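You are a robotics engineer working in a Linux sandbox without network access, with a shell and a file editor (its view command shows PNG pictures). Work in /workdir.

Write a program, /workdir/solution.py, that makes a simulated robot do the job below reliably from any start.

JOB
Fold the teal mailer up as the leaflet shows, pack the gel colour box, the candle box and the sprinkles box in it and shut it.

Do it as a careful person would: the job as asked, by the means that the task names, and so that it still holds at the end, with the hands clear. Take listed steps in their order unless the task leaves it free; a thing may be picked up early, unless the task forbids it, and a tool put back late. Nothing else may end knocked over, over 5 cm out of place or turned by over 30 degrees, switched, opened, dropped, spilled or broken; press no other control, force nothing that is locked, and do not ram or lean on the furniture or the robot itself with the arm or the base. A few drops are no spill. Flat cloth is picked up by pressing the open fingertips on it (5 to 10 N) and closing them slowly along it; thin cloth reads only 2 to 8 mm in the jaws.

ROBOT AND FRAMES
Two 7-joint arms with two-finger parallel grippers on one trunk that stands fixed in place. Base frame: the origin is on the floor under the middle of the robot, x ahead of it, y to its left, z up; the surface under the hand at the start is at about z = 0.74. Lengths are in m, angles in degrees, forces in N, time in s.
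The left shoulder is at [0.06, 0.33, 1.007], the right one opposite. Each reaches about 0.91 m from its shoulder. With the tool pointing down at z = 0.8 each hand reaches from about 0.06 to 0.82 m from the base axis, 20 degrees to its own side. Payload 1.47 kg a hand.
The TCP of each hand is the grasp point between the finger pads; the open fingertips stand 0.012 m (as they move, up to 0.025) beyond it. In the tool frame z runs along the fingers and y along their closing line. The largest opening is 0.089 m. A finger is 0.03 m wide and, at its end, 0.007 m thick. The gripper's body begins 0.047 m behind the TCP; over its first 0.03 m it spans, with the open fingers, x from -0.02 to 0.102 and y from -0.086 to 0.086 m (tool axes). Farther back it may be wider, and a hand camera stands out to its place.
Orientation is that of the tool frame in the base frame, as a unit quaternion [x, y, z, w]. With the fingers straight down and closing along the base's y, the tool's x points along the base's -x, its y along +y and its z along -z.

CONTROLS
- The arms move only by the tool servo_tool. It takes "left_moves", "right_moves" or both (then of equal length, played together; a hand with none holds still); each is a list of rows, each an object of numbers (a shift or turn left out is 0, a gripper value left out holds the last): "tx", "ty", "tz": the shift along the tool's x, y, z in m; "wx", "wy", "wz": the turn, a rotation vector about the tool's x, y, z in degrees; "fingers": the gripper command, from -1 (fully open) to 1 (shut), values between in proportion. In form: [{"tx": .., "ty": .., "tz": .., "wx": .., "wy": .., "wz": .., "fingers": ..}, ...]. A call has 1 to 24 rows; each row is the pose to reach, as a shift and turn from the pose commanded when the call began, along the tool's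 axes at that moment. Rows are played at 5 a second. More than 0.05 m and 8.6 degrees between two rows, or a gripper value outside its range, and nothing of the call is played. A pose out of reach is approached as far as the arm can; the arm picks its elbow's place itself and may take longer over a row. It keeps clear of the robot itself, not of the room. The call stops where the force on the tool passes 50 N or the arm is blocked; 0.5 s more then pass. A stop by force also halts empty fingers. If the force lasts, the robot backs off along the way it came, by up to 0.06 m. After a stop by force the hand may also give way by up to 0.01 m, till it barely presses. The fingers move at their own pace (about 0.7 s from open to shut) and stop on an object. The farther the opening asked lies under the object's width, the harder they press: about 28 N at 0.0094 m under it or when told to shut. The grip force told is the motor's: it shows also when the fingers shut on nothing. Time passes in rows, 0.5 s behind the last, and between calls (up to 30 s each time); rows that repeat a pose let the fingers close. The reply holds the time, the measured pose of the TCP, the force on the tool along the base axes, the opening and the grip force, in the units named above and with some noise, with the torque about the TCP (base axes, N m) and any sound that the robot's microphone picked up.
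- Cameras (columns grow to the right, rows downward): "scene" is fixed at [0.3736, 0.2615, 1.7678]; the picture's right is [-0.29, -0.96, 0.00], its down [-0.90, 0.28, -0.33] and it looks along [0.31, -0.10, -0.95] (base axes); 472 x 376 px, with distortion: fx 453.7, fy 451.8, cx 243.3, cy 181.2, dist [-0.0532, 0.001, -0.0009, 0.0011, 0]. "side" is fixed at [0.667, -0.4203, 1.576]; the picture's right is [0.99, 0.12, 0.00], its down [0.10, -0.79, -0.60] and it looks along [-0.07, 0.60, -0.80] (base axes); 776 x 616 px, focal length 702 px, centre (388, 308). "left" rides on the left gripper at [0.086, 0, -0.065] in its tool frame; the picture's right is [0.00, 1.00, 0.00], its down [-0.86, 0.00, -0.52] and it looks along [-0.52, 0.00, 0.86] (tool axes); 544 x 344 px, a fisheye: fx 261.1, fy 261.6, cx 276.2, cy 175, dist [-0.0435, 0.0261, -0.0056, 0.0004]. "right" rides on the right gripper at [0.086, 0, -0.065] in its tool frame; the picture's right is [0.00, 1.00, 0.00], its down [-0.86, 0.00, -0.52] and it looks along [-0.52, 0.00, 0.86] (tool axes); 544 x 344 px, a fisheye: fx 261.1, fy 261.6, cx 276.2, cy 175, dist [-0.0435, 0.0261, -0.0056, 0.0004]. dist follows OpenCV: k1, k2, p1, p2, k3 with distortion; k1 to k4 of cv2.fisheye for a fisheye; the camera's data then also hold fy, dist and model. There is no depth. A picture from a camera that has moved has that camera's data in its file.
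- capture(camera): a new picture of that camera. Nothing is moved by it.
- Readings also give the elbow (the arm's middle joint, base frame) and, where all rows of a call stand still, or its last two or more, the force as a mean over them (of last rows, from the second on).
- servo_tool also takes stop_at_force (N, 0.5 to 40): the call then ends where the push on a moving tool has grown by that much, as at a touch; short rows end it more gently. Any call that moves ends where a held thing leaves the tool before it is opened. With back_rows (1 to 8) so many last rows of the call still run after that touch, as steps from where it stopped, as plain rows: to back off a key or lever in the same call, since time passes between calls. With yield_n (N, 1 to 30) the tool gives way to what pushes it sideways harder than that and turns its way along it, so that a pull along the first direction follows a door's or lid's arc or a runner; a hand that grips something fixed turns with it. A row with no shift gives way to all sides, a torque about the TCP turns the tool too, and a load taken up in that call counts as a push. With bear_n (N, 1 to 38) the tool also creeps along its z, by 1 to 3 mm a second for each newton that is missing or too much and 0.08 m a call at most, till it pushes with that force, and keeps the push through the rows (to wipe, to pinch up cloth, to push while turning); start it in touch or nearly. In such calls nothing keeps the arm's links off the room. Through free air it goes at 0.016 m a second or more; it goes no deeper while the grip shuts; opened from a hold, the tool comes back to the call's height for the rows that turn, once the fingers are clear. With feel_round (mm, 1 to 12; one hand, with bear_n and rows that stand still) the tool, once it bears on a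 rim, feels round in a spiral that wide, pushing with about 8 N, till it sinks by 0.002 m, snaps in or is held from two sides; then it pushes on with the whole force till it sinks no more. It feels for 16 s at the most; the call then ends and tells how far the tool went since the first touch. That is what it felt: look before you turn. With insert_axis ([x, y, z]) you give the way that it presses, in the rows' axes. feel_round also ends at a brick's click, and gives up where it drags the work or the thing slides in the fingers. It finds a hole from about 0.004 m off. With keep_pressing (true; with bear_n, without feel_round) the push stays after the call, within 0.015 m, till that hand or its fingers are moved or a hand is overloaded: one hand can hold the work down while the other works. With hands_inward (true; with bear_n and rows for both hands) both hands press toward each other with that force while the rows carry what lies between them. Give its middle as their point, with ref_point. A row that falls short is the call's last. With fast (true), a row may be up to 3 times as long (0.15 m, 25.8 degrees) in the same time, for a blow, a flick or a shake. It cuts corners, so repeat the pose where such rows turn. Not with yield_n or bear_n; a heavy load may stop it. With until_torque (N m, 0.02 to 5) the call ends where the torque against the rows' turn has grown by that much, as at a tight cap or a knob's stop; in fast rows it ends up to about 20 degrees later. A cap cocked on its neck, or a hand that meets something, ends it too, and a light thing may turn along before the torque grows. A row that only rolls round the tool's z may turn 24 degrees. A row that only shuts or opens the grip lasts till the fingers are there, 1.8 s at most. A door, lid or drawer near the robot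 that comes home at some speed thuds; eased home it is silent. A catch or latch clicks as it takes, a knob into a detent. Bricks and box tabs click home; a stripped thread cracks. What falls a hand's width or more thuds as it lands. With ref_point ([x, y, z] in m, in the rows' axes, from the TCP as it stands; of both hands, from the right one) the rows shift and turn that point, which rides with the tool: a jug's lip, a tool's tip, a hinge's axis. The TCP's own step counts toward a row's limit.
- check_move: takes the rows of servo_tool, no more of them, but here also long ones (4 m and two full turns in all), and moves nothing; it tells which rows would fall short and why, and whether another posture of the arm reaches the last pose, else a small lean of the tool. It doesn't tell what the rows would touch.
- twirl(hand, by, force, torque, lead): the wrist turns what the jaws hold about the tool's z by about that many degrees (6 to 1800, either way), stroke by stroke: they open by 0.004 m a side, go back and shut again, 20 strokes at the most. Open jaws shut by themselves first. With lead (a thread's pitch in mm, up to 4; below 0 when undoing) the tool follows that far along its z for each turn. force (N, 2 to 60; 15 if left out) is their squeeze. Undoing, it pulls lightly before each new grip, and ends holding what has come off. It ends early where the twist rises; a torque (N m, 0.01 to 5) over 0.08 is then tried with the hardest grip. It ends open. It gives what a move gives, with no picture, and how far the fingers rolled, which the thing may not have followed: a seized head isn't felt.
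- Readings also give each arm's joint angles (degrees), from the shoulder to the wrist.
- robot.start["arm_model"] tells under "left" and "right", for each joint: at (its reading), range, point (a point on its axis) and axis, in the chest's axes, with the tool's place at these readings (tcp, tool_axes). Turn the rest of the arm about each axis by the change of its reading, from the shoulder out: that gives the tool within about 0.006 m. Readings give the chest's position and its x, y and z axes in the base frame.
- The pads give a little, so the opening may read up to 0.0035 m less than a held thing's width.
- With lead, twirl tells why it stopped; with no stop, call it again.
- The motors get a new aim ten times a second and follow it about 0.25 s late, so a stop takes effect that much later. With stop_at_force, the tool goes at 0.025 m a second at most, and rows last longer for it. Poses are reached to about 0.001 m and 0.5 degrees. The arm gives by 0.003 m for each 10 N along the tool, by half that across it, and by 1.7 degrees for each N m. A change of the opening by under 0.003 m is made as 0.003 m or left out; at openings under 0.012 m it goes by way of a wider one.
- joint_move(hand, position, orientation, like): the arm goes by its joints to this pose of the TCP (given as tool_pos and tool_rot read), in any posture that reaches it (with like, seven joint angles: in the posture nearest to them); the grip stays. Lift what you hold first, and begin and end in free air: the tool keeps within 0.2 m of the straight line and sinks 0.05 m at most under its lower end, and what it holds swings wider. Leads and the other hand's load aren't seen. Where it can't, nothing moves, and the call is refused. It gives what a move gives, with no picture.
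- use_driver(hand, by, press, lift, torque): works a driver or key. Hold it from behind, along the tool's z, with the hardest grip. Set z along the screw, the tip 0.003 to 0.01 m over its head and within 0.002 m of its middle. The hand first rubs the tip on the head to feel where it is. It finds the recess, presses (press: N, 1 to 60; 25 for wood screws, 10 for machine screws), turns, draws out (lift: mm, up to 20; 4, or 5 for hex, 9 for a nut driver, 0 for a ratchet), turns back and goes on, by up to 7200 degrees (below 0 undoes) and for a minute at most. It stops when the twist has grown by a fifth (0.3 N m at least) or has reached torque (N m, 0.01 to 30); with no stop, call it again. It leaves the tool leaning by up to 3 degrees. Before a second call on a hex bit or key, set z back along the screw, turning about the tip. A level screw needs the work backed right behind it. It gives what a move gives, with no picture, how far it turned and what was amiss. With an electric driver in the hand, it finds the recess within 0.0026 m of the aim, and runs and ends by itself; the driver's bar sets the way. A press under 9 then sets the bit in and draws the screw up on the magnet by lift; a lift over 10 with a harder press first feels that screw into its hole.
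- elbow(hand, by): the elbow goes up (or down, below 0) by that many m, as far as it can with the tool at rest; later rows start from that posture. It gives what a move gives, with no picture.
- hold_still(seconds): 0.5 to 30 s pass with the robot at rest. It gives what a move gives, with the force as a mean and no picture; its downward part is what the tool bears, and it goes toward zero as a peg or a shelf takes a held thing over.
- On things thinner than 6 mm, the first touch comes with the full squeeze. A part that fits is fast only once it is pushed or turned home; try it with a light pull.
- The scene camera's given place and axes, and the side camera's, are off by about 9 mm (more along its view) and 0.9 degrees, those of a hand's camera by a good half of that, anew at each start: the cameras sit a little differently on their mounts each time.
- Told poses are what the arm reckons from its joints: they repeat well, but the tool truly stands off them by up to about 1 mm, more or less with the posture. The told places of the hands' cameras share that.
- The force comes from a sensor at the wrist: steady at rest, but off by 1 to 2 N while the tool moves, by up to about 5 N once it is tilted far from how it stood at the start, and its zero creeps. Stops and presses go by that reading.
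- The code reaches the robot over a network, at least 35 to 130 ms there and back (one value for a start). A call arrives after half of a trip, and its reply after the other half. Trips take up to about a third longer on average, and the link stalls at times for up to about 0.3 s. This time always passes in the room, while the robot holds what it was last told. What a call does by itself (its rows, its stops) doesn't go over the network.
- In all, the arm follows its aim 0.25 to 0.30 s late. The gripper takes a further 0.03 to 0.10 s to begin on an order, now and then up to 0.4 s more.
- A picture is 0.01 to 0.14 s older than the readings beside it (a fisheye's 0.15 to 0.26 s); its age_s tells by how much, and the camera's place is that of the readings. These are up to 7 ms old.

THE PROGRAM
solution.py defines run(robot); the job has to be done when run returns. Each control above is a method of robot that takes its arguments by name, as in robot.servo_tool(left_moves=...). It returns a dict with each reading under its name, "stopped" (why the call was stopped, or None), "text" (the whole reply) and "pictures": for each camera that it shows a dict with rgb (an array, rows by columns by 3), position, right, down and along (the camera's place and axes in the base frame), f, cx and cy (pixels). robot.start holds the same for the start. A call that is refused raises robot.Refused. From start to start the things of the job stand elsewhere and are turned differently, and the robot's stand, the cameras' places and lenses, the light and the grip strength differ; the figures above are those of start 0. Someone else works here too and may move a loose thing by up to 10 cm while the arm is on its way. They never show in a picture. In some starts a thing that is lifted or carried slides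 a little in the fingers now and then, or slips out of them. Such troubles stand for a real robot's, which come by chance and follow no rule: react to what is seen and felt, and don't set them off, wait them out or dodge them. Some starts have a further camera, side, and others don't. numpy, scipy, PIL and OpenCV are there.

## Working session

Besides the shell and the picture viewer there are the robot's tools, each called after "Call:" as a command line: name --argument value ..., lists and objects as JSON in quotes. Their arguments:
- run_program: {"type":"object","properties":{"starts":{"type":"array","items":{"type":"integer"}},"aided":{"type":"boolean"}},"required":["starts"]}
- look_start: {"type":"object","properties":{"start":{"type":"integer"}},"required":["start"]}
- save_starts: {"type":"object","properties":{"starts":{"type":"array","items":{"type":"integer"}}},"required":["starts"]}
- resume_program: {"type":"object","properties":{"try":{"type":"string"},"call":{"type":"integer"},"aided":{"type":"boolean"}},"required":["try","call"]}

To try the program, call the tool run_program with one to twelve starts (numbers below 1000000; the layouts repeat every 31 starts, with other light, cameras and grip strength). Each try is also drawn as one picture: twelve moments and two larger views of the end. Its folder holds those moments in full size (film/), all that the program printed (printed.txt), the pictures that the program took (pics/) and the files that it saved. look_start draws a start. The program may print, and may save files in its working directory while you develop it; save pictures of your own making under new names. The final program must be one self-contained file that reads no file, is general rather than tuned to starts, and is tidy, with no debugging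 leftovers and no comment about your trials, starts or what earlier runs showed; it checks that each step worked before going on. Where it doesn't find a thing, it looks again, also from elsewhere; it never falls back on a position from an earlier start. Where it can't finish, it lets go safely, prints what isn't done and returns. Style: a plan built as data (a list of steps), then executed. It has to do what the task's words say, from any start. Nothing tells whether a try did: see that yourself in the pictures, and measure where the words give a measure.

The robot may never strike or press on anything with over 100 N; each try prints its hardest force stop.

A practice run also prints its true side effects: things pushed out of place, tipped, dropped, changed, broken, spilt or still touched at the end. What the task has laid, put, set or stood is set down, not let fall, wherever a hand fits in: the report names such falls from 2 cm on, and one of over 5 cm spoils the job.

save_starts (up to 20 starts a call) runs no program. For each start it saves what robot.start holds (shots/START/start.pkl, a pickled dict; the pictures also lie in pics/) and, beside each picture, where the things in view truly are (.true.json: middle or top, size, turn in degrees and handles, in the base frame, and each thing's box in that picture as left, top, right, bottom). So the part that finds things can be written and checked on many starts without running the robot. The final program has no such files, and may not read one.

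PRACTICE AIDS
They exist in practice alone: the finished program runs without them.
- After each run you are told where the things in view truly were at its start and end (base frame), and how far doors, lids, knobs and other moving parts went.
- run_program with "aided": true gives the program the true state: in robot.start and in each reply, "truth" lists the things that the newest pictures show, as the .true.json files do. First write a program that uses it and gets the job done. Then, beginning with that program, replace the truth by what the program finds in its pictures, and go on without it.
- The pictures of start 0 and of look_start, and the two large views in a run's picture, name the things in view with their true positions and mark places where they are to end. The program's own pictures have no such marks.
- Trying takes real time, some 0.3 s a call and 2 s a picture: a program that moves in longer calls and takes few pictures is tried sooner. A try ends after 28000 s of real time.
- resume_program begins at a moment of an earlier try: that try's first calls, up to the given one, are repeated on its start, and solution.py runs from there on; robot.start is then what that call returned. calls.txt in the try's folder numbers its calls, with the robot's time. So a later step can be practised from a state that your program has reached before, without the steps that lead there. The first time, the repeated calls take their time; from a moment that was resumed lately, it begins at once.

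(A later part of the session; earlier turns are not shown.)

```bash
cd /workdir/src; ls -la; wc -l *.py; cat a_core.py
```

```text
total 80
drwxr-xr-x 2 agent agent  4096 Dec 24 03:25 .
drwxr-xr-x 9 agent agent  4096 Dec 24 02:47 ..
-rw-r--r-- 1 agent agent 10223 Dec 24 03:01 a_core.py
-rw-r--r-- 1 agent agent  2535 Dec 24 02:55 b_1model.py
-rw-r--r-- 1 agent agent 11604 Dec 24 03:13 c_job.py
-rw-r--r-- 1 agent agent  4161 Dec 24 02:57 clear.py
-rw-r--r-- 1 agent agent  3631 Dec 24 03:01 d_dev.py
-rw-r--r-- 1 agent agent  1469 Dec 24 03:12 e_truth.py
-rw-r--r-- 1 agent agent   511 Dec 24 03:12 edit.py
-rw-r--r-- 1 agent agent  4308 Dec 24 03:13 fake.py
-rwxr-xr-x 1 agent agent    61 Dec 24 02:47 last
-rwxr-xr-x 1 agent agent   174 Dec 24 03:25 lg
-rwxr-xr-x 1 agent agent   221 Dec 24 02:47 mk
-rwxr-xr-x 1 agent agent   191 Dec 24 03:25 sm
  241 a_core.py
   55 b_1model.py
  251 c_job.py
   73 clear.py
   64 d_dev.py
   21 e_truth.py
   10 edit.py
   64 fake.py
  779 total
"""Fold the teal mailer, pack three small boxes in it and shut it.

Lengths are in mm, angles in degrees and forces in N. The mailer's frame has its origin on the
table under the middle of the floor panel, X to the right, Y toward the lid and Z up.
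"""
from collections import namedtuple

import cv2
import numpy as np
from scipy.ndimage import map_coordinates
from scipy.optimize import least_squares
from scipy.spatial.transform import Rotation

X, Y, Z = np.eye(3)
LEFT, RIGHT = -1, 1
HAND = {LEFT: "left", RIGHT: "right"}
OPEN = 89.0
TABLE = 740.0

Pose = namedtuple("Pose", "p R width")


class Failed(Exception):
    """A step did not work."""


def require(condition, complaint):
    if not condition:
        raise Failed(complaint)


# ---------------------------------------------------------------------------------- geometry

def unit(v):
    v = np.asarray(v, float)
    return v / np.linalg.norm(v)


def rot(axis, degrees):
    return Rotation.from_rotvec(unit(axis) * np.radians(degrees)).as_matrix()


def turn_between(A, B):
    """The rotation vector, in degrees and in A's axes, that takes A to B."""
    return Rotation.from_matrix(A.T @ B).as_rotvec(degrees=True)


def cos_sin(degrees):
    return np.cos(np.radians(degrees)), np.sin(np.radians(degrees))


def wrap(degrees, period=360):
    return (degrees + period / 2) % period - period / 2


def attitude(camera=Y, right=0.0, front=0.0):
    """Fingers down and the camera toward `camera`, then the wrist leant to the right and the front."""
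    x = unit(camera)
    return rot(Y, right) @ rot(X, front) @ np.stack([x, np.cross(-Z, x), -Z], axis=1)


def tip_reach(width):
    """How far the fingertips stand beyond the TCP at this opening."""
    return np.sqrt(55.0 ** 2 - (width / 2 - 9) ** 2) - 30.04


class Frame:
    """A place and heading on the table."""

    def __init__(self, x, y, yaw):
        self.origin, self.yaw, self.R = np.array([x, y, TABLE]), yaw, rot(Z, yaw)

    def to_base(self, points):
        return np.asarray(points, float) @ self.R.T + self.origin

    def to_local(self, points):
        return (np.asarray(points, float) - self.origin) @ self.R

    def pose(self, tip, R, width=0.0, finger=0, edge=0):
        """The tool pose that puts a point of the fingertips at `tip`.

        `finger` (-1, 0, 1 along the tool's y) picks a pad or the middle between the two, and
        `edge` (along the tool's x) picks a corner of the tip or its middle.
        """
        R = self.R @ R
        return Pose(self.to_base(tip) - R @ [15.5 * edge, finger * width / 2, tip_reach(width)], R, width)

    def touching(self, point, normal, R):
        """The tool pose in which the shut fingertips touch the card at `point`, from the side of `normal`."""
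        reach = CARD / 2 + 15.5 * abs(normal @ R[:, 0]) + 7 * abs(normal @ R[:, 1])
        return self.pose(point + reach * normal, R)

    def turned(self, pose, pivot, axis, degrees):
        """`pose` carried round an axis of this frame."""
        Q, pivot = rot(self.R @ axis, degrees), self.to_base(pivot)
        return Pose(pivot + Q @ (pose.p - pivot), Q @ pose.R, pose.width)

    def carried(self, pose, other):
        """`pose` as it stands once this frame has been moved onto `other`."""
        return Pose(other.to_base(self.to_local(pose.p)), other.R @ self.R.T @ pose.R, pose.width)


def shifted(pose, by, width=None):
    return Pose(pose.p + by, pose.R, pose.width if width is None else width)


def backed(pose, distance):
    return shifted(pose, -distance * pose.R[:, 2])


# -------------------------------------------------------------------------------------- arms

class Chain:
    """The kinematics of one arm, from the model that the robot gives."""

    def __init__(self, start, hand):
        model = start["arm_model"][hand]
        chest, at = np.array(start["chest axes"]), np.array(start["chest position"])
        self.q0 = np.array(model["at"])
        self.low, self.high = np.array(model["range"]).T
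        self.points = (np.array(model["point"]) @ chest + at) * 1000
        self.axes = np.array([unit(a @ chest) for a in np.array(model["axis"])])
        self.p0 = (np.array(model["tcp"]) @ chest + at) * 1000
        self.R0 = Rotation.from_quat(start[hand + "_tool_rot"]).as_matrix()

    def forward(self, q):
        """The tool's place and axes, and how its place and turn follow each joint."""
        R, t, points, axes = np.eye(3), np.zeros(3), [], []
        turns = Rotation.from_rotvec(self.axes * np.radians(q - self.q0)[:, None]).as_matrix()
        for axis, point, Q in zip(self.axes, self.points, turns):
            points.append(R @ point + t)
            axes.append(R @ axis)
            t, R = t + R @ (point - Q @ point), R @ Q
        p = R @ self.p0 + t
        return p, R @ self.R0, np.cross(axes, p - points).T, np.array(axes).T

    def solve(self, pose, q, rounds=60, elbow_up=0.05):
        """Joint angles for `pose` from the guess `q`, and by how much they miss it."""
        for _ in range(rounds):
            p, R, moves, turns = self.forward(q)
            error = np.r_[(pose.p - p) / 1000, 0.3 * Rotation.from_matrix(pose.R @ R.T).as_rotvec()]
            J = np.r_[moves / 1000, 0.3 * turns, elbow_up * np.eye(7)[2:3]]
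            wanted = np.r_[error, -elbow_up * np.radians(q[2])]
            change = np.degrees(np.linalg.solve(J.T @ J + 1e-4 * np.eye(7), J.T @ wanted))
            if np.abs(change).max() < 0.01:
                break
            q = q + change * min(1, 15 / np.abs(change).max())
        return q, np.linalg.norm(error) * 1000

    def posture(self, pose):
        """The plain elbow-up posture for `pose`, and by how much it misses it."""
        wrist = backed(pose, 250).p - self.points[0]
        q = np.array([np.degrees(np.arctan2(wrist[1], wrist[0])) * self.axes[0, 2], 10, 0, 110, 0, 60, 0])
        R = self.forward(q)[1]
        roll = np.degrees(np.arctan2(R[:, 1] @ pose.R[:, 0], R[:, 0] @ pose.R[:, 0]))
        q[6] = roll * np.sign(self.axes[6] @ self.R0[:, 2])
        q, miss = self.solve(pose, q)
        q[::2] = wrap(q[::2])
        return q, miss


class Arms:
    """Both arms, driven through lists of poses in the base frame."""

    def __init__(self, robot):
        self.robot, self.reading = robot, robot.start
        self.chain = {side: Chain(robot.start, name) for side, name in HAND.items()}
        self.aim = {side: self.measured(side) for side in HAND}
        self.zero = {side: np.zeros(3) for side in HAND}
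        self.heard = ""

    def read(self, side, what):
        return np.array(self.reading[f"{HAND[side]}_{what}"], float)

    def width(self, side):
        return float(self.read(side, "grip_width")) * 1000

    def measured(self, side):
        R = Rotation.from_quat(self.read(side, "tool_rot")).as_matrix()
        return Pose(self.read(side, "tool_pos") * 1000, R, self.width(side))

    def take_aim_from_readings(self, side):
        self.aim[side] = self.measured(side)._replace(width=self.aim[side].width)

    def tare(self, side):
        self.zero[side] = self.read(side, "force")

    def force(self, side):
        return self.read(side, "force") - self.zero[side]

    def row(self, side, pose):
        aim = self.aim[side]
        values = np.r_[aim.R.T @ (pose.p - aim.p) / 1000, turn_between(aim.R, pose.R),
                       np.clip(1 - 2 * pose.width / OPEN, -1, 1)]
        return dict(zip(("tx", "ty", "tz", "wx", "wy", "wz", "fingers"), map(float, values)))

    def subdivide(self, ways, step, turn):
        """Paths of equal length through each hand's poses, in rows of at most `step` and `turn`."""
        paths = {side: [self.aim[side]] for side in ways}
        for i in range(max(map(len, ways.values()))):
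            legs = {side: (paths[side][-1], way[min(i, len(way) - 1)]) for side, way in ways.items()}
            rows = max(max(np.linalg.norm(b.p - a.p) / step, np.linalg.norm(turn_between(a.R, b.R)) / turn)
                       for a, b in legs.values())
            for side, (a, b) in legs.items():
                twist = turn_between(a.R, b.R)
                for f in np.linspace(0, 1, max(1, int(np.ceil(rows - 1e-6))) + 1)[1:]:
                    R = a.R @ Rotation.from_rotvec(twist * f, degrees=True).as_matrix()
                    paths[side].append(Pose(a.p + f * (b.p - a.p), R, a.width + f * (b.width - a.width)))
        return {side: path[1:] for side, path in paths.items()}

    def move(self, ways, step=48.0, turn=8.4):
        """Take each hand in `ways` through its pose or list of poses, all in time with each other."""
        ways = {side: way if isinstance(way, list) else [way] for side, way in ways.items()}
        paths = self.subdivide(ways, step, turn)
        for first in range(0, max(map(len, paths.values())), 20):
            part = {side: path[first:first + 20] for side, path in paths.items()}
            self.reading = self.robot.servo_tool(
                **{HAND[side] + "_moves": [self.row(side, pose) for pose in path] for side, path in part.items()})
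            self.heard += self.reading["text"]
            self.aim.update({side: path[-1] for side, path in part.items()})
            if self.reading["stopped"] or "out of reach" in self.reading["text"]:
                for side in HAND if self.reading["stopped"] else ways:
                    self.take_aim_from_readings(side)
                raise Failed(self.reading["stopped"] or "a pose is out of reach")

    def travel(self, side, pose):
        """Go to a pose in free air by the joints, ending in the plain posture."""
        chain = self.chain[side]
        like = np.clip(chain.posture(pose)[0], chain.low, chain.high)
        try:
            self.reading = self.robot.joint_move(
                hand=HAND[side], position=(pose.p / 1000).tolist(),
                orientation=Rotation.from_matrix(pose.R).as_quat().tolist(), like=like.tolist())
        except self.robot.Refused:
            self.move({side: pose})
            return
        self.take_aim_from_readings(side)
        require(not self.reading["stopped"], self.reading["stopped"])

    def picture(self, camera):
        return self.robot.capture(camera=camera)["pictures"][camera]
```

```bash
cd /workdir/src; cat b_1model.py c_job.py
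```

```text
# ------------------------------------------------------------------------------------ mailer

FRONT, BACK = -1, 1
CARD = 3.0
HALF_LENGTH, HALF_DEPTH, HEIGHT = 108.3, 66.5, 68.3

Panel = namedtuple("Panel", "parent way hinge outline")


def mirrored(half, axis):
    """An outline made of `half` and its mirror image, with coordinate `axis` turned round."""
    half = np.array(half, float)
    return np.r_[half, (half * np.where(np.arange(2) == axis, -1, 1))[::-1]]


def cutting_pattern():
    """The panels of the flat blank: what each hangs on, which way it points, its crease and outline."""
    panels = {
        "floor": Panel(None, Y, 0, mirrored([(108.3, -66.5), (108.3, 66.5)], 0)),
        ("wall", FRONT): Panel("floor", -Y, 66.5, mirrored(
            [(105, -66.5), (105, -134.3), (11, -134.3), (9, -127.5), (3.5, -123.8)], 0)),
        ("wall", BACK): Panel("floor", Y, 66.5, mirrored([(105, 66.5), (105, 134.8)], 0)),
        "lid": Panel(("wall", BACK), Y, 134.8, mirrored([(96.5, 134.8), (96.5, 264.5)], 0)),
        "flap": Panel("lid", Y, 264.5, mirrored(
            [(93, 264.5), (93, 309), (90.7, 317.5), (84.5, 323.7), (76, 326)], 0)),
    }
    ear = np.array([(105, 132.7), (141.5, 130.5), (166.5, 117), (166.5, 74.5), (163, 70.3), (105, 70.3)])
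    wing = np.array([(96.3, 137), (105, 138), (120, 146), (135, 161), (147, 178), (156, 193), (156, 237), (96.3, 258)])
    for side in (LEFT, RIGHT):
        for end in (FRONT, BACK):
            panels["ear", side, end] = Panel(("wall", end), side * X, 105, ear * [side, end])
        panels["wing", side] = Panel("lid", side * X, 96.3, wing * [side, 1])
        parent = "floor"
        for name, (x0, y0), (x1, y1) in (("outer", (108.3, 68.5), (176.2, 68.5)), ("top", (176.2, 64.5), (183.1, 64.5)),
                                         ("inner", (183.1, 64.5), (249.7, 61.5))):
            panels[name, side] = Panel(parent, side * X, x0, mirrored([(side * x0, y0), (side * x1, y1)], 1))
            parent = name, side
    return panels


PANELS = cutting_pattern()


def folded(angles):
    """For each panel, the turn and shift that take it from the flat blank to where these folds put it."""
    places = {}
    for name, panel in PANELS.items():
        R, t = places.get(panel.parent, (np.eye(3), np.zeros(3)))
        if angles.get(name):
            Q, hinge = rot(np.cross(panel.way, Z), angles[name]), panel.hinge * panel.way + CARD / 2 * Z
            R, t = R @ Q, t + R @ (hinge - Q @ hinge)
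        places[name] = R, t
    return places


# ------------------------------------------------------------------------------------- steps

BASE = Frame(0, 0, 0)
TILTED = attitude(front=26)


class Job:
    def __init__(self, robot):
        self.arms = Arms(robot)
        self.frame = None
        self.angles = {}

    def at(self, *args, **options):
        return self.frame.pose(*args, **options)

    def go(self, side, way, **pace):
        self.arms.move({side: way}, **pace)

    def raised(self, side, by, width=None):
        return shifted(self.arms.aim[side], self.frame.R @ by, width)

    def beside(self, pose, by):
        return shifted(pose, self.frame.R @ by)

    def behind(self, panel, point, angles, R):
        """The pose that touches the outer face of `panel`, at this point of the flat blank, under these folds."""
        turn, shift = folded({**self.angles, **angles})[panel]
        return self.frame.touching(turn @ [*point, CARD / 2] + shift, -turn[:, 2], R)

    def wait(self, seconds):
        self.arms.reading = self.arms.robot.hold_still(seconds=float(seconds))

    def outward(self, side, point):
        """The level direction from a shoulder to a point."""
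        return unit((point - self.arms.chain[side].points[0]) * [1, 1, 0])

    def give(self, side, force):
        """How far an arm yields to this force on its tool."""
        r = self.outward(side, self.arms.aim[side].p)
        return (0.45 * np.eye(3) + 0.18 * (np.outer(r, Z) + np.outer(Z, r))) @ force

    def bear_down(self, side, touch, force):
        """From just above `touch`, press straight down there and stay."""
        self.arms.tare(side)
        self.go(side, [touch, shifted(touch, -self.give(side, force * Z))], step=7)
        for _ in range(4):
            missing = force * Z - self.arms.force(side)
            if abs(missing[2]) < 0.2 * force:
                return
            self.go(side, shifted(self.arms.aim[side], -self.give(side, missing)))
        raise Failed("the hand did not come to bear on the mailer")

    def hold(self, side, spot, R, force, over=100):
        """Pin the card to the table at `spot`, coming over from where the hand is at this height."""
        touch = self.frame.touching(np.r_[spot, CARD / 2], Z, R)
        rise = max(0, touch.p[2] + over - self.arms.aim[side].p[2])
        self.go(side, [self.raised(side, rise * Z), shifted(touch, over * Z), shifted(touch, 18 * Z)])
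        self.bear_down(side, touch, force)

    def park(self):
        for side in (LEFT, RIGHT):
            self.arms.travel(side, BASE.pose([400, -side * 330, 250], attitude(X), OPEN))

    def pry_side(self, side, front):
        """Lift the free edge of a side wall by friction and bend it till it stays up."""
        R = attitude(right=4.5 * side, front=front)
        outer = int(np.sign(R[0, 1])) * side

        def pad(x, z):
            return self.at([side * x, -14 * bool(front), z], R, 72, outer, -bool(front))

        self.go(side, [pad(259, 60), pad(259, 8)])
        self.arms.tare(side)
        for z in (-0.5, -1.5, -2.5, -3.5):
            self.go(side, pad(258, z), step=4)
            if self.arms.force(side)[2] > 2.5:
                break
        for radius in (69, 67, 65):
            self.go(side, pad(176 + radius, z), step=3)
            if side * self.frame.R[:, 0] @ self.arms.force(side) > 5.5:
                break
        self.go(side, [pad(176 + radius * c, z + 69.5 * s) for c, s in map(cos_sin, range(4, 45, 8))])
        self.go(side, [pad(176 + radius * c, z + 69.5 * s) for c, s in map(cos_sin, range(52, 77, 8))])
        self.go(side, [pad(196, 86), pad(262, 86)])
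        self.angles["top", side] = 32

    def take_handle(self, side, front):
        """Sweep the bent-up inner wall upright with one pad and pinch it."""
        R = attitude(front=front)
        outer = int(np.sign(R[0, 1])) * side
        sweep = [(260, 86), (260, 7), (246, 7), (240, 20), (231, 30), (215, 38), (195, 40)]
        way = [self.at([side * x, 0, z], R, 80 if x > 220 else 60, outer) for x, z in sweep]
        self.go(side, way + [self.at([side * 178, 0, 40], R, 30)], step=30)
        self.go(side, [self.at([side * 178, 0, 40], R)] * 2)
        log('width',self.arms.width(side),self.arms.read(side,'grasp_force'))
        self.angles["top", side] = 50

    def make_handle(self):
        self.look()
        away = self.frame.R.T @ self.outward(RIGHT, self.frame.to_base([70, 0, 0]))
        self.arms.travel(LEFT, self.at([-215, 0, 110], attitude(), OPEN))
        self.hold(RIGHT, [70, 0], rot(np.cross(away, Z), 20) @ attitude(away), 20)
        self.pry_side(LEFT, 0)
        self.look()
        self.take_handle(LEFT, 0)

    def drag(self):
        self.go(RIGHT, [self.raised(RIGHT, [0, 0, 100]), BASE.pose([520, -130, 150], attitude(X), 0)])
        self.look()
        goal = self.goal()
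        self.go(LEFT, self.frame.carried(self.arms.aim[LEFT], goal), step=20, turn=5)
        self.frame = goal
        self.look()

    def under_lid(self, end, angle):
        """The right hand's pose under the lid's wing, with the blank's tail turned up round a crease of the floor."""
        (c, s), radius = cos_sin(angle), 228 - end * HALF_DEPTH
        R = attitude(right=np.interp(angle, [30, 100], [75, 55]), front=np.interp(angle, [60, 100], [0, -8]))
        return self.at([114, end * HALF_DEPTH + radius * c + 16 * s, radius * s - 17 * c], R)

    def lift_tail(self):
        grip, rest = self.arms.aim[LEFT], self.under_lid(FRONT, 13)
        self.arms.move({LEFT: [grip, self.frame.turned(grip, [0, -134, 0], X, 18)],
                        RIGHT: [self.beside(rest, [65, 0, 70]), self.beside(rest, [65, 0, 0])]}, step=30)
        self.go(RIGHT, rest, step=15)
        self.go(LEFT, self.frame.turned(grip, [0, -134, 0], X, 9), step=15)
        self.go(LEFT, [self.raised(LEFT, [0, 0, 0], 30)] + [self.raised(LEFT, [-15, 0, 0], OPEN)] * 2
                + [self.raised(LEFT, [-20, 0, 70], OPEN)])

    def kink_front(self):
        self.look()
        self.hold(LEFT, [35, -100], attitude(X), 22)
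        self.look()
        self.go(RIGHT, [self.under_lid(FRONT, a) for a in (25, 35, 45, 55, 65, 74)], step=30)
        self.go(RIGHT, [self.under_lid(FRONT, a) for a in (62, 50, 40, 31)], step=30)
        self.go(LEFT, self.raised(LEFT, [0, 0, 65]), step=20)
        self.go(RIGHT, [self.under_lid(FRONT, a) for a in (20, 13)], step=20)
        self.angles["wall", FRONT] = 30

    def raise_back(self):
        self.look()
        self.hold(LEFT, [50, -32], attitude(X, right=-5, front=22), 27, over=60)
        self.look()
        wall, R = ("wall", BACK), attitude(right=42, front=-8)
        self.go(RIGHT, [self.under_lid(BACK, a) for a in range(30, 101, 10)])
        self.go(RIGHT, [self.behind("lid", [100, 220], {wall: 120}, R)], step=20)
        self.go(RIGHT, [self.behind(wall, [80, 122], {wall: 116}, R)], step=15)
        self.go(RIGHT, [self.behind(wall, [80, 122], {wall: a}, R) for a in (125, 132, 139)])
        self.wait(30)
        self.go(RIGHT, [self.behind(wall, [80, 122], {wall: a}, R) for a in (125, 110, 95)])
        self.go(RIGHT, [self.raised(RIGHT, [10, 50, 0]), self.raised(RIGHT, [140, 50, 30])], step=30)
        self.angles.update({wall: 87, "lid": -10})

    def raise_front(self):
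        self.look()
        wall, R = ("wall", FRONT), attitude(X)
        self.arms.move({LEFT: [self.raised(LEFT, [0, -10, 70]), self.at([-35, -152, 80], R)],
                        RIGHT: [self.at([210, 20, 60], attitude(right=42))]})
        self.hold(RIGHT, [82, 20], attitude(right=42), 30, over=25)
        self.look()
        self.go(LEFT, self.at([-35, -152, 6], R))
        sweep = [(143, 6), (140, 11), (133, 23), (125, 33), (115, 42), (99, 51), (81, 55)]
        self.go(LEFT, [self.at([-35, -y, z], R) for y, z in sweep], step=12)
        self.go(LEFT, [self.behind(wall, [-35, -122], {wall: a}, R) for a in (100, 110, 120, 130, 138)])
        self.wait(30)
        self.go(LEFT, [self.behind(wall, [-35, -122], {wall: a}, R) for a in (125, 110, 95)]
                + [self.at([-35, -100, 60], R), self.at([-35, -100, 100], R)])
        self.angles[wall] = 87

    def fold_ear(self, side, end):
        self.look()
        ear = "ear", side, end
        R = attitude(side * X, right=side * (24 if end == BACK else 12), front=24 if end == BACK else 0)

        def push(angle):
            radius = np.interp(angle, [0, 70, 140], [56, 44, 40])
            return self.behind(ear, [side * (105 + radius), end * 107], {ear: angle}, R)

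        start = self.beside(push(0), [0, end * 14, 0])
        if end == BACK:
            self.go(side, [self.at([side * 215, 0, 100], R), self.beside(start, [side * 45, 0, 45]), start])
        else:
            self.go(side, [self.beside(start, [0, 0, 60]), start])
        self.go(side, [push(a) for a in range(0, 136, 15)])
        self.wait(5)
        self.go(side, [push(120), push(105), self.beside(push(95), [side * 25, -22 * (end == BACK), 60])], step=20)
        self.angles[ear] = 78

    def change_holds(self):
        self.look()
        self.go(RIGHT, [self.raised(RIGHT, [0, 0, 25]), self.at([200, 10, 80], attitude(right=35))])
        self.hold(LEFT, [-60, 0], attitude(-X, right=-5), 25)

    def lay_handle_back(self):
        self.look()
        R = attitude(-X, right=-8)
        self.go(LEFT, self.at([-120, -100, 110], attitude()))
        way = [(165, 110), (165, 52), (195, 48), (212, 34), (222, 18), (226, 8)]
        self.go(LEFT, [self.at([-x, -10, z], R) for x, z in way], step=20)
        self.go(LEFT, [self.at([-x, -10, z], R) for x, z in ((215, 40), (215, 100))], step=20)
        self.angles["top", LEFT] = 32

    def roll_side(self, side):
        self.look()
        inner = -int(np.sign(TILTED[0, 1])) * side

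        def pad(x, z, width=70):
            return self.at([side * (x + 7), 0, z], TILTED, width, inner)

        self.go(side, [pad(262, 100), pad(262, 10)])
        self.go(side, [pad(x, z) for x, z in ((250, 11), (238, 24), (212, 40), (180, 60))], step=15)
        self.go(side, [pad(x, z) for x, z in ((160, 75), (135, 87), (108, 93))], step=15)
        self.go(side, [pad(x, z) for x, z in ((85, 92), (60, 68))], step=10)
        self.go(side, [pad(62, 46, 56)], step=8)
        self.go(side, [pad(74, 34, 46), self.at([side * 104.8, 0, 30], TILTED, 26)], step=8)
        self.go(side, [self.at([side * 104.8, 0, 28], TILTED)] * 3)
        log('width',self.arms.width(side),self.arms.read(side,'grasp_force'))
        self.angles.update({(name, side): 90 for name in ("outer", "top", "inner")})
        self.angles.update({("ear", side, end): 90 for end in (FRONT, BACK)})

    def pry_right(self):
        self.go(RIGHT, [self.at([215, -60, 120], attitude(X + Y, front=15), OPEN)])
        self.look()
        self.pry_side(RIGHT, 26)

    def hold_right_wall(self):
        self.go(LEFT, [self.raised(LEFT, [0, 0, 110]), self.at([-215, -30, 120], attitude(Y - X, front=15), OPEN)])
        self.bear_down(RIGHT, self.arms.aim[RIGHT], 15)


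PLAN = [
    ("park", Job.park),
    ("handle", Job.make_handle),
    ("drag", Job.drag),
    ("tail", Job.lift_tail),
    ("kink", Job.kink_front),
    ("raise back", Job.raise_back),
    ("raise front", Job.raise_front),
    ("lay", Job.lay_handle_back),
    ("ear", Job.fold_ear, LEFT, BACK),
    ("ear", Job.fold_ear, LEFT, FRONT),
    ("change", Job.change_holds),
    ("ear", Job.fold_ear, RIGHT, BACK),
    ("ear", Job.fold_ear, RIGHT, FRONT),
    ("pry", Job.pry_right),
    ("roll", Job.roll_side, RIGHT),
    ("hold wall", Job.hold_right_wall),
    ("roll", Job.roll_side, LEFT),
]
```

```bash
cd /workdir/src; cat d_dev.py e_truth.py mk sm lg edit.py; cat fake.py
```

```text
# ================================================================= DEV HARNESS
import pickle
LOG=open('log.txt','w')
def log(*a):
    LOG.write(' '.join(map(str,a))+'\n');LOG.flush()
np.set_printoptions(precision=1,suppress=True,linewidth=200)
class Spy:
    def __init__(s,robot):
        s.r=robot;s.Refused=robot.Refused;s.start=dict(robot.start);s.T={};s.n=0;s.data=[];s.fake=type(robot).__name__=='Fake';s.job=None
        s.resumed='arm_model' not in s.start or s.start.get('clock',0)>0
        s.take(s.start)
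    def take(s,r):
        for t in r.get('truth') or []: s.T[t['name']]=dict(t,seen=s.n)
    def angles(s,r=None):
        ts=r.get('truth') or [] if r else s.T.values()
        return ' '.join('%s=%.0f'%(''.join(w[0] for w in t['name'].split()[2:]),t['now']) for t in sorted(ts,key=lambda t:t['name']) if abs(t.get('now',0))>1.5)
    def note(s,r,kind):
        import sys
        s.n+=1;s.take(r);f=sys._getframe(2);who=[]
        while f and len(who)<1:
            if f.f_code.co_name not in('move','travel','picture','go','wait'): who.append('%s:%d'%(f.f_code.co_name,f.f_lineno-f.f_code.co_firstlineno))
            f=f.f_back
        m=s.T.get('teal mailer',{})
        if 'clock' in r and 'left_force' in r:
            M=s.job.frame.R if s.job and s.job.frame else np.eye(3)
            F=lambda h:'%.0f,%.0f,%.0f'%tuple(np.round(M.T@r[h+'_force'])+0.)
            extra=[l for l in r['text'].split('\n') if 'short' in l or 'stopped' in l or 'sound' in l or 'click' in l]
            a=s.angles(r);old=getattr(s,'olda',{});new=dict(x.split('=') for x in a.split())
            for t in r.get('truth') or []:
                if 'now' in t: new.setdefault(''.join(w[0] for w in t['name'].split()[2:]),'0')
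            ch=' '.join('%s=%s'%kv for kv in new.items() if old.get(kv[0],'0')!=kv[1]);old.update(new);s.olda=old
            mm='m%s,%s,%s/%d/%d'%(*[int(v*1000) for v in m['centre']],m['yaw'],m['tilt']) if m else ''
            log('#%d t%.0f'%(s.n,r['clock']),kind+who[0],mm if mm!=getattr(s,'oldm','') else '',ch,'L',F('left'),'R',F('right'),*[e[:230] for e in extra]);s.oldm=mm
        s.data.append((s.n,who[0],{k:v for k,v in r.items() if k not in('pictures',)},{k:tuple(v) for k,v in s.job.arms.aim.items()} if s.job else None,r.get('pictures') if kind=='P ' else None))
        return r
    def servo_tool(s,**k): return s.note(s.r.servo_tool(**k),'')
    def hold_still(s,**k): return s.note(s.r.hold_still(**k),'W ')
    def joint_move(s,**k):
        try: return s.note(s.r.joint_move(**k),'J ')
        except s.Refused as e: s.n+=1;log('#%d refused'%s.n,k['hand'],e);raise
    def capture(s,**k): return s.note(s.r.capture(**k),'P ')
    def check_move(s,**k): s.n+=1;return s.r.check_move(**k)
_chain=Chain.__init__
def _init(self,start,hand): _chain(self,start if 'arm_model' in start and not start.get('clock') else START0,hand)
Chain.__init__=_init
_require=require
def dev_run(robot,first=0,last=None,truth=True,offset=0):
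    global require,print
    spy=Spy(robot);spy.n=offset;print=log
    if spy.fake: require=lambda c,m:None
    job=Job(spy);spy.job=job;job.spy=spy
    if truth: use_truth(job,spy)
    try:
        for name,step,*args in PLAN[first:last]:
            log('==',name,'after call',spy.n);step(job,*args)
            if not spy.fake: 
                spy.capture(camera='side');log('   ',spy.angles())
    except (Failed,robot.Refused) as e:
        log('FAILED',e);spy.capture(camera='side')
    except Exception:
        import traceback;log(traceback.format_exc())
        if spy.fake: raise
    if not spy.fake: pickle.dump(spy.data,open('data.pkl','wb'))
def true_frame(spy):
    T=spy.T;m=T['teal mailer'];A=[[0,0]];B=[m['centre'][:2]]
    for n,p in (('front wall',(0,-66.5)),('back wall',(0,66.5)),('left outer wall',(-108.3,0)),('right outer wall',(108.3,0))):
        t=T.get('teal mailer '+n)
        if t and t['seen']==m['seen']: A.append(p);B.append(t['pivot'][:2])
    A=np.array(A,float);B=np.array(B)*1000;a=A-A.mean(0);b=B-B.mean(0)
    w=(a*a).sum();yaw=m['yaw']
    if w>1: yaw+=wrap(np.degrees(np.arctan2((a[:,0]*b[:,1]-a[:,1]*b[:,0]).sum(),(a*b).sum()))-yaw)*w/(w+57**2)
    return Frame(*(B.mean(0)-rot(Z,yaw)[:2,:2]@A.mean(0)),yaw)
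TRUE_NAME={('wall',-1):'front wall',('wall',1):'back wall','lid':'lid','flap':'tuck flap'}
for _s in HAND:
    TRUE_NAME.update({k:HAND[_s]+' '+v for k,v in {('ear',_s,-1):'front ear',('ear',_s,1):'back ear',('wing',_s):'lid wing',('outer',_s):'outer wall',('top',_s):'wall top',('inner',_s):'inner wall'}.items()})
def true_angles(spy): return {k:spy.T['teal mailer '+v]['now'] for k,v in TRUE_NAME.items() if 'teal mailer '+v in spy.T}
def use_truth(job,spy):
    def look():
        if not spy.fake or job.frame is None: job.frame=true_frame(spy);job.angles=true_angles(spy)
    job.look=look;look();f0=job.frame
    b=spy.T.get('black slate board') or spy.T.get('sprinkles box')
    if b:
        c,s=np.abs(cos_sin(b['yaw']));edge=b['centre'][1]*1000+140*c+75*s
        job.goal=lambda:Frame(np.clip(f0.origin[0]+5,455,490 if edge<-30 else 460),max(140,edge+272),-90)
#!/bin/bash
# usage: mk "args of dev_run"
cd /workdir/src; cat a_core.py $(ls b_*.py 2>/dev/null) c_job.py ../dev/model0.py d_dev.py e_truth.py > ../solution.py; echo "def run(robot): dev_run(robot,$1)" >> ../solution.py
#!/bin/bash
for d in $(/workdir/src/last $1); do echo $d; grep -v '^#' $d/log.txt | tr '\n' ' ' | sed 's/==/\n/g; s/after call//g; s/  */ /g' | tail -${2:-99} | cut -c1-220; echo; done; date
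#!/bin/bash
# usage: lg dir from to
awk -v a=$2 -v b=$3 '/^#/{n=substr($1,2)+0} n>=a&&n<=b&&/^#|^width|^note/' /workdir/runs/$1/log.txt | sed 's/  */ /g' | cut -c1-${4:-170}
import re
class Ed:
    def __init__(s,f): s.f='/workdir/src/'+f;s.s=open(s.f).read()
    def sub(s,name,new,ind='    '):
        a=s.s.index('\n'+ind+'def %s('%name)+1;m=re.search(r'\n    def |\n\n\n\S' if ind else r'\n\n\n\S|\Z',s.s[a+5:]+'\n\n\nX');b=a+5+m.start()
        s.s=s.s[:a]+new.strip('\n')+('\n' if m.group().startswith('\n ') else '')+s.s[b:];s.save()
    def rep(s,a,b):
        assert a in s.s,a
        s.s=s.s.replace(a,b);s.save()
    def save(s): open(s.f,'w').write(s.s.rstrip('\n')+'\n')
"""Kinematic stand-in for the robot: catches errors, reach and joint limits."""
import traceback,sys,pickle,json,glob,os
import numpy as np
from scipy.spatial.transform import Rotation as Rot
import builtins
exec(open('/workdir/dev/kin.py').read())
CLEAR=os.environ.get('CLEAR');C={};exec(open('/workdir/src/clear.py').read(),C)
class Fake:
    class Refused(Exception): pass
    def __init__(s,start,G):
        s.G=G;s.start=pickle.load(open(f'/workdir/shots/{start}/start.pkl','rb'))
        T={}
        for f in glob.glob(f'/workdir/shots/{start}/pics/*.true.json'):
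            for t in json.load(open(f))['things']: T[t['name']]=t
        s.T=T;s.start['truth']=list(T.values());s.fake=True
        H=('left','right')
        s.arm={h:Arm(s.start,h) for h in H};s.q={h:s.arm[h].q0.copy() for h in H}
        s.P={h:s.arm[h].fk(s.q[h])[:2] for h in H};s.w={h:0.089 for h in H};s.t=0;s.n=0;s.trace=[];s.hits={}
    def reply(s):
        s.n+=1
        r={'stopped':None,'text':'','clock':round(s.t,1),'truth':list(s.T.values()),'pictures':s.start['pictures']}
        for h in s.P:
            r.update({h+'_tool_pos':list(s.P[h][0]),h+'_tool_rot':list(Rot.from_matrix(s.P[h][1]).as_quat()),h+'_force':[0,0,0.],h+'_ft_torque':[0,0,0],h+'_grip_width':max(s.w[h],0.002),h+'_grasp_force':0,h+'_joint angles':[float(v) for v in s.q[h].round()]})
        return r
    def servo_tool(s,left_moves=None,right_moves=None,**k):
        mv={h:m for h,m in (('left',left_moves),('right',right_moves)) if m}
        P0=dict(s.P);bad={}
        for i in range(len(next(iter(mv.values())))):
            for h,m in mv.items():
                r=m[i];p0,R0=P0[h]
                p=p0+R0@[r.get(a,0) for a in ('tx','ty','tz')];R=R0@Rot.from_rotvec([r.get(a,0) for a in ('wx','wy','wz')],degrees=True).as_matrix()
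                s.P[h]=(p,R);s.q[h][3]=max(s.q[h][3],40);s.q[h],miss=s.arm[h].solve(p,R,s.q[h],n=15)
                if 'fingers' in r: s.w[h]=(1-r['fingers'])*0.0445
                if miss>0.002 or (s.q[h]<s.arm[h].lo).any() or (s.q[h]>s.arm[h].hi).any(): bad[h]=(i,round(miss,3),s.q[h].round())
            s.check(mv);s.t+=0.2;s.trace.append((s.n+1,dict(s.P),{h:q.copy() for h,q in s.q.items()},dict(s.w)))
        s.ext={h:(np.minimum(s.ext[h][0],q),np.maximum(s.ext[h][1],q)) for h,q in s.q.items()} if hasattr(s,"ext") else {h:(q,q) for h,q in s.q.items()}
        if bad:
            s.nbad=getattr(s,'nbad',0)+1
            if s.nbad<5: builtins.print(' call',s.n+1,traceback.extract_stack()[3].name,*[(h[0],round(b[1]*1000),list(map(int,b[2]))) for h,b in bad.items()])
        s.t+=0.7;return s.reply()
    def check(s,mv):
        if not CLEAR: return
        f=sys._getframe(2)
        while f.f_code.co_name in('move','go','servo_tool','<lambda>'): f=f.f_back
        job=f.f_locals['self'];who='%s:%d'%(f.f_code.co_name,f.f_lineno-f.f_code.co_firstlineno)
        L={h:job.frame.carried(C['Pose'](p*1000,R,s.w[h]*1000),C['F0']) for h,(p,R) in s.P.items()}
        for h in mv:
            for k,v in C['clearance'](L[h],job.angles,L['left' if h=='right' else 'right'],limit=6).items():
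                if k[0] in('tip','finger') and not k[1].startswith('other'): k=('F',k[1])
                d=s.hits.setdefault((s.n+1,who,h[0]),{});d[k]=min(d.get(k,99),v)
    def joint_move(s,hand,position,orientation,like=None):
        p=np.array(position);R=Rot.from_quat(orientation).as_matrix()
        q,miss=s.arm[hand].solve(p,R,like if like is not None else s.q[hand])
        if miss>0.002: builtins.print('call',s.n+1,'JUMP MISS',hand,miss)
        s.t+=1+np.abs(q-s.q[hand]).max()/55;s.q[hand]=q;s.P[hand]=(p,R);return s.reply()
    def capture(s,camera): return s.reply()
    def hold_still(s,seconds): s.t+=seconds;return s.reply()
if __name__=='__main__':
    os.makedirs('/tmp/fk',exist_ok=True);os.chdir('/tmp/fk')
    for st in sys.argv[1:]:
        G={};exec(compile(open('/workdir/solution.py').read(),'/workdir/solution.py','exec'),G)
        f=Fake(int(st),G);G['Job'].bear_down=lambda j,side,touch,force:j.go(side,touch,step=7);G['run'](f);print(st,'time',round(f.t),'calls',f.n,*[(h[0],list(map(int,a)),list(map(int,b))) for h,(a,b) in f.ext.items()])
        for k,d in f.hits.items():
            if k[0]>=int(CLEAR): print(*k,' '.join('%s/%s=%.0f'%(*a,v) for a,v in d.items()))
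```

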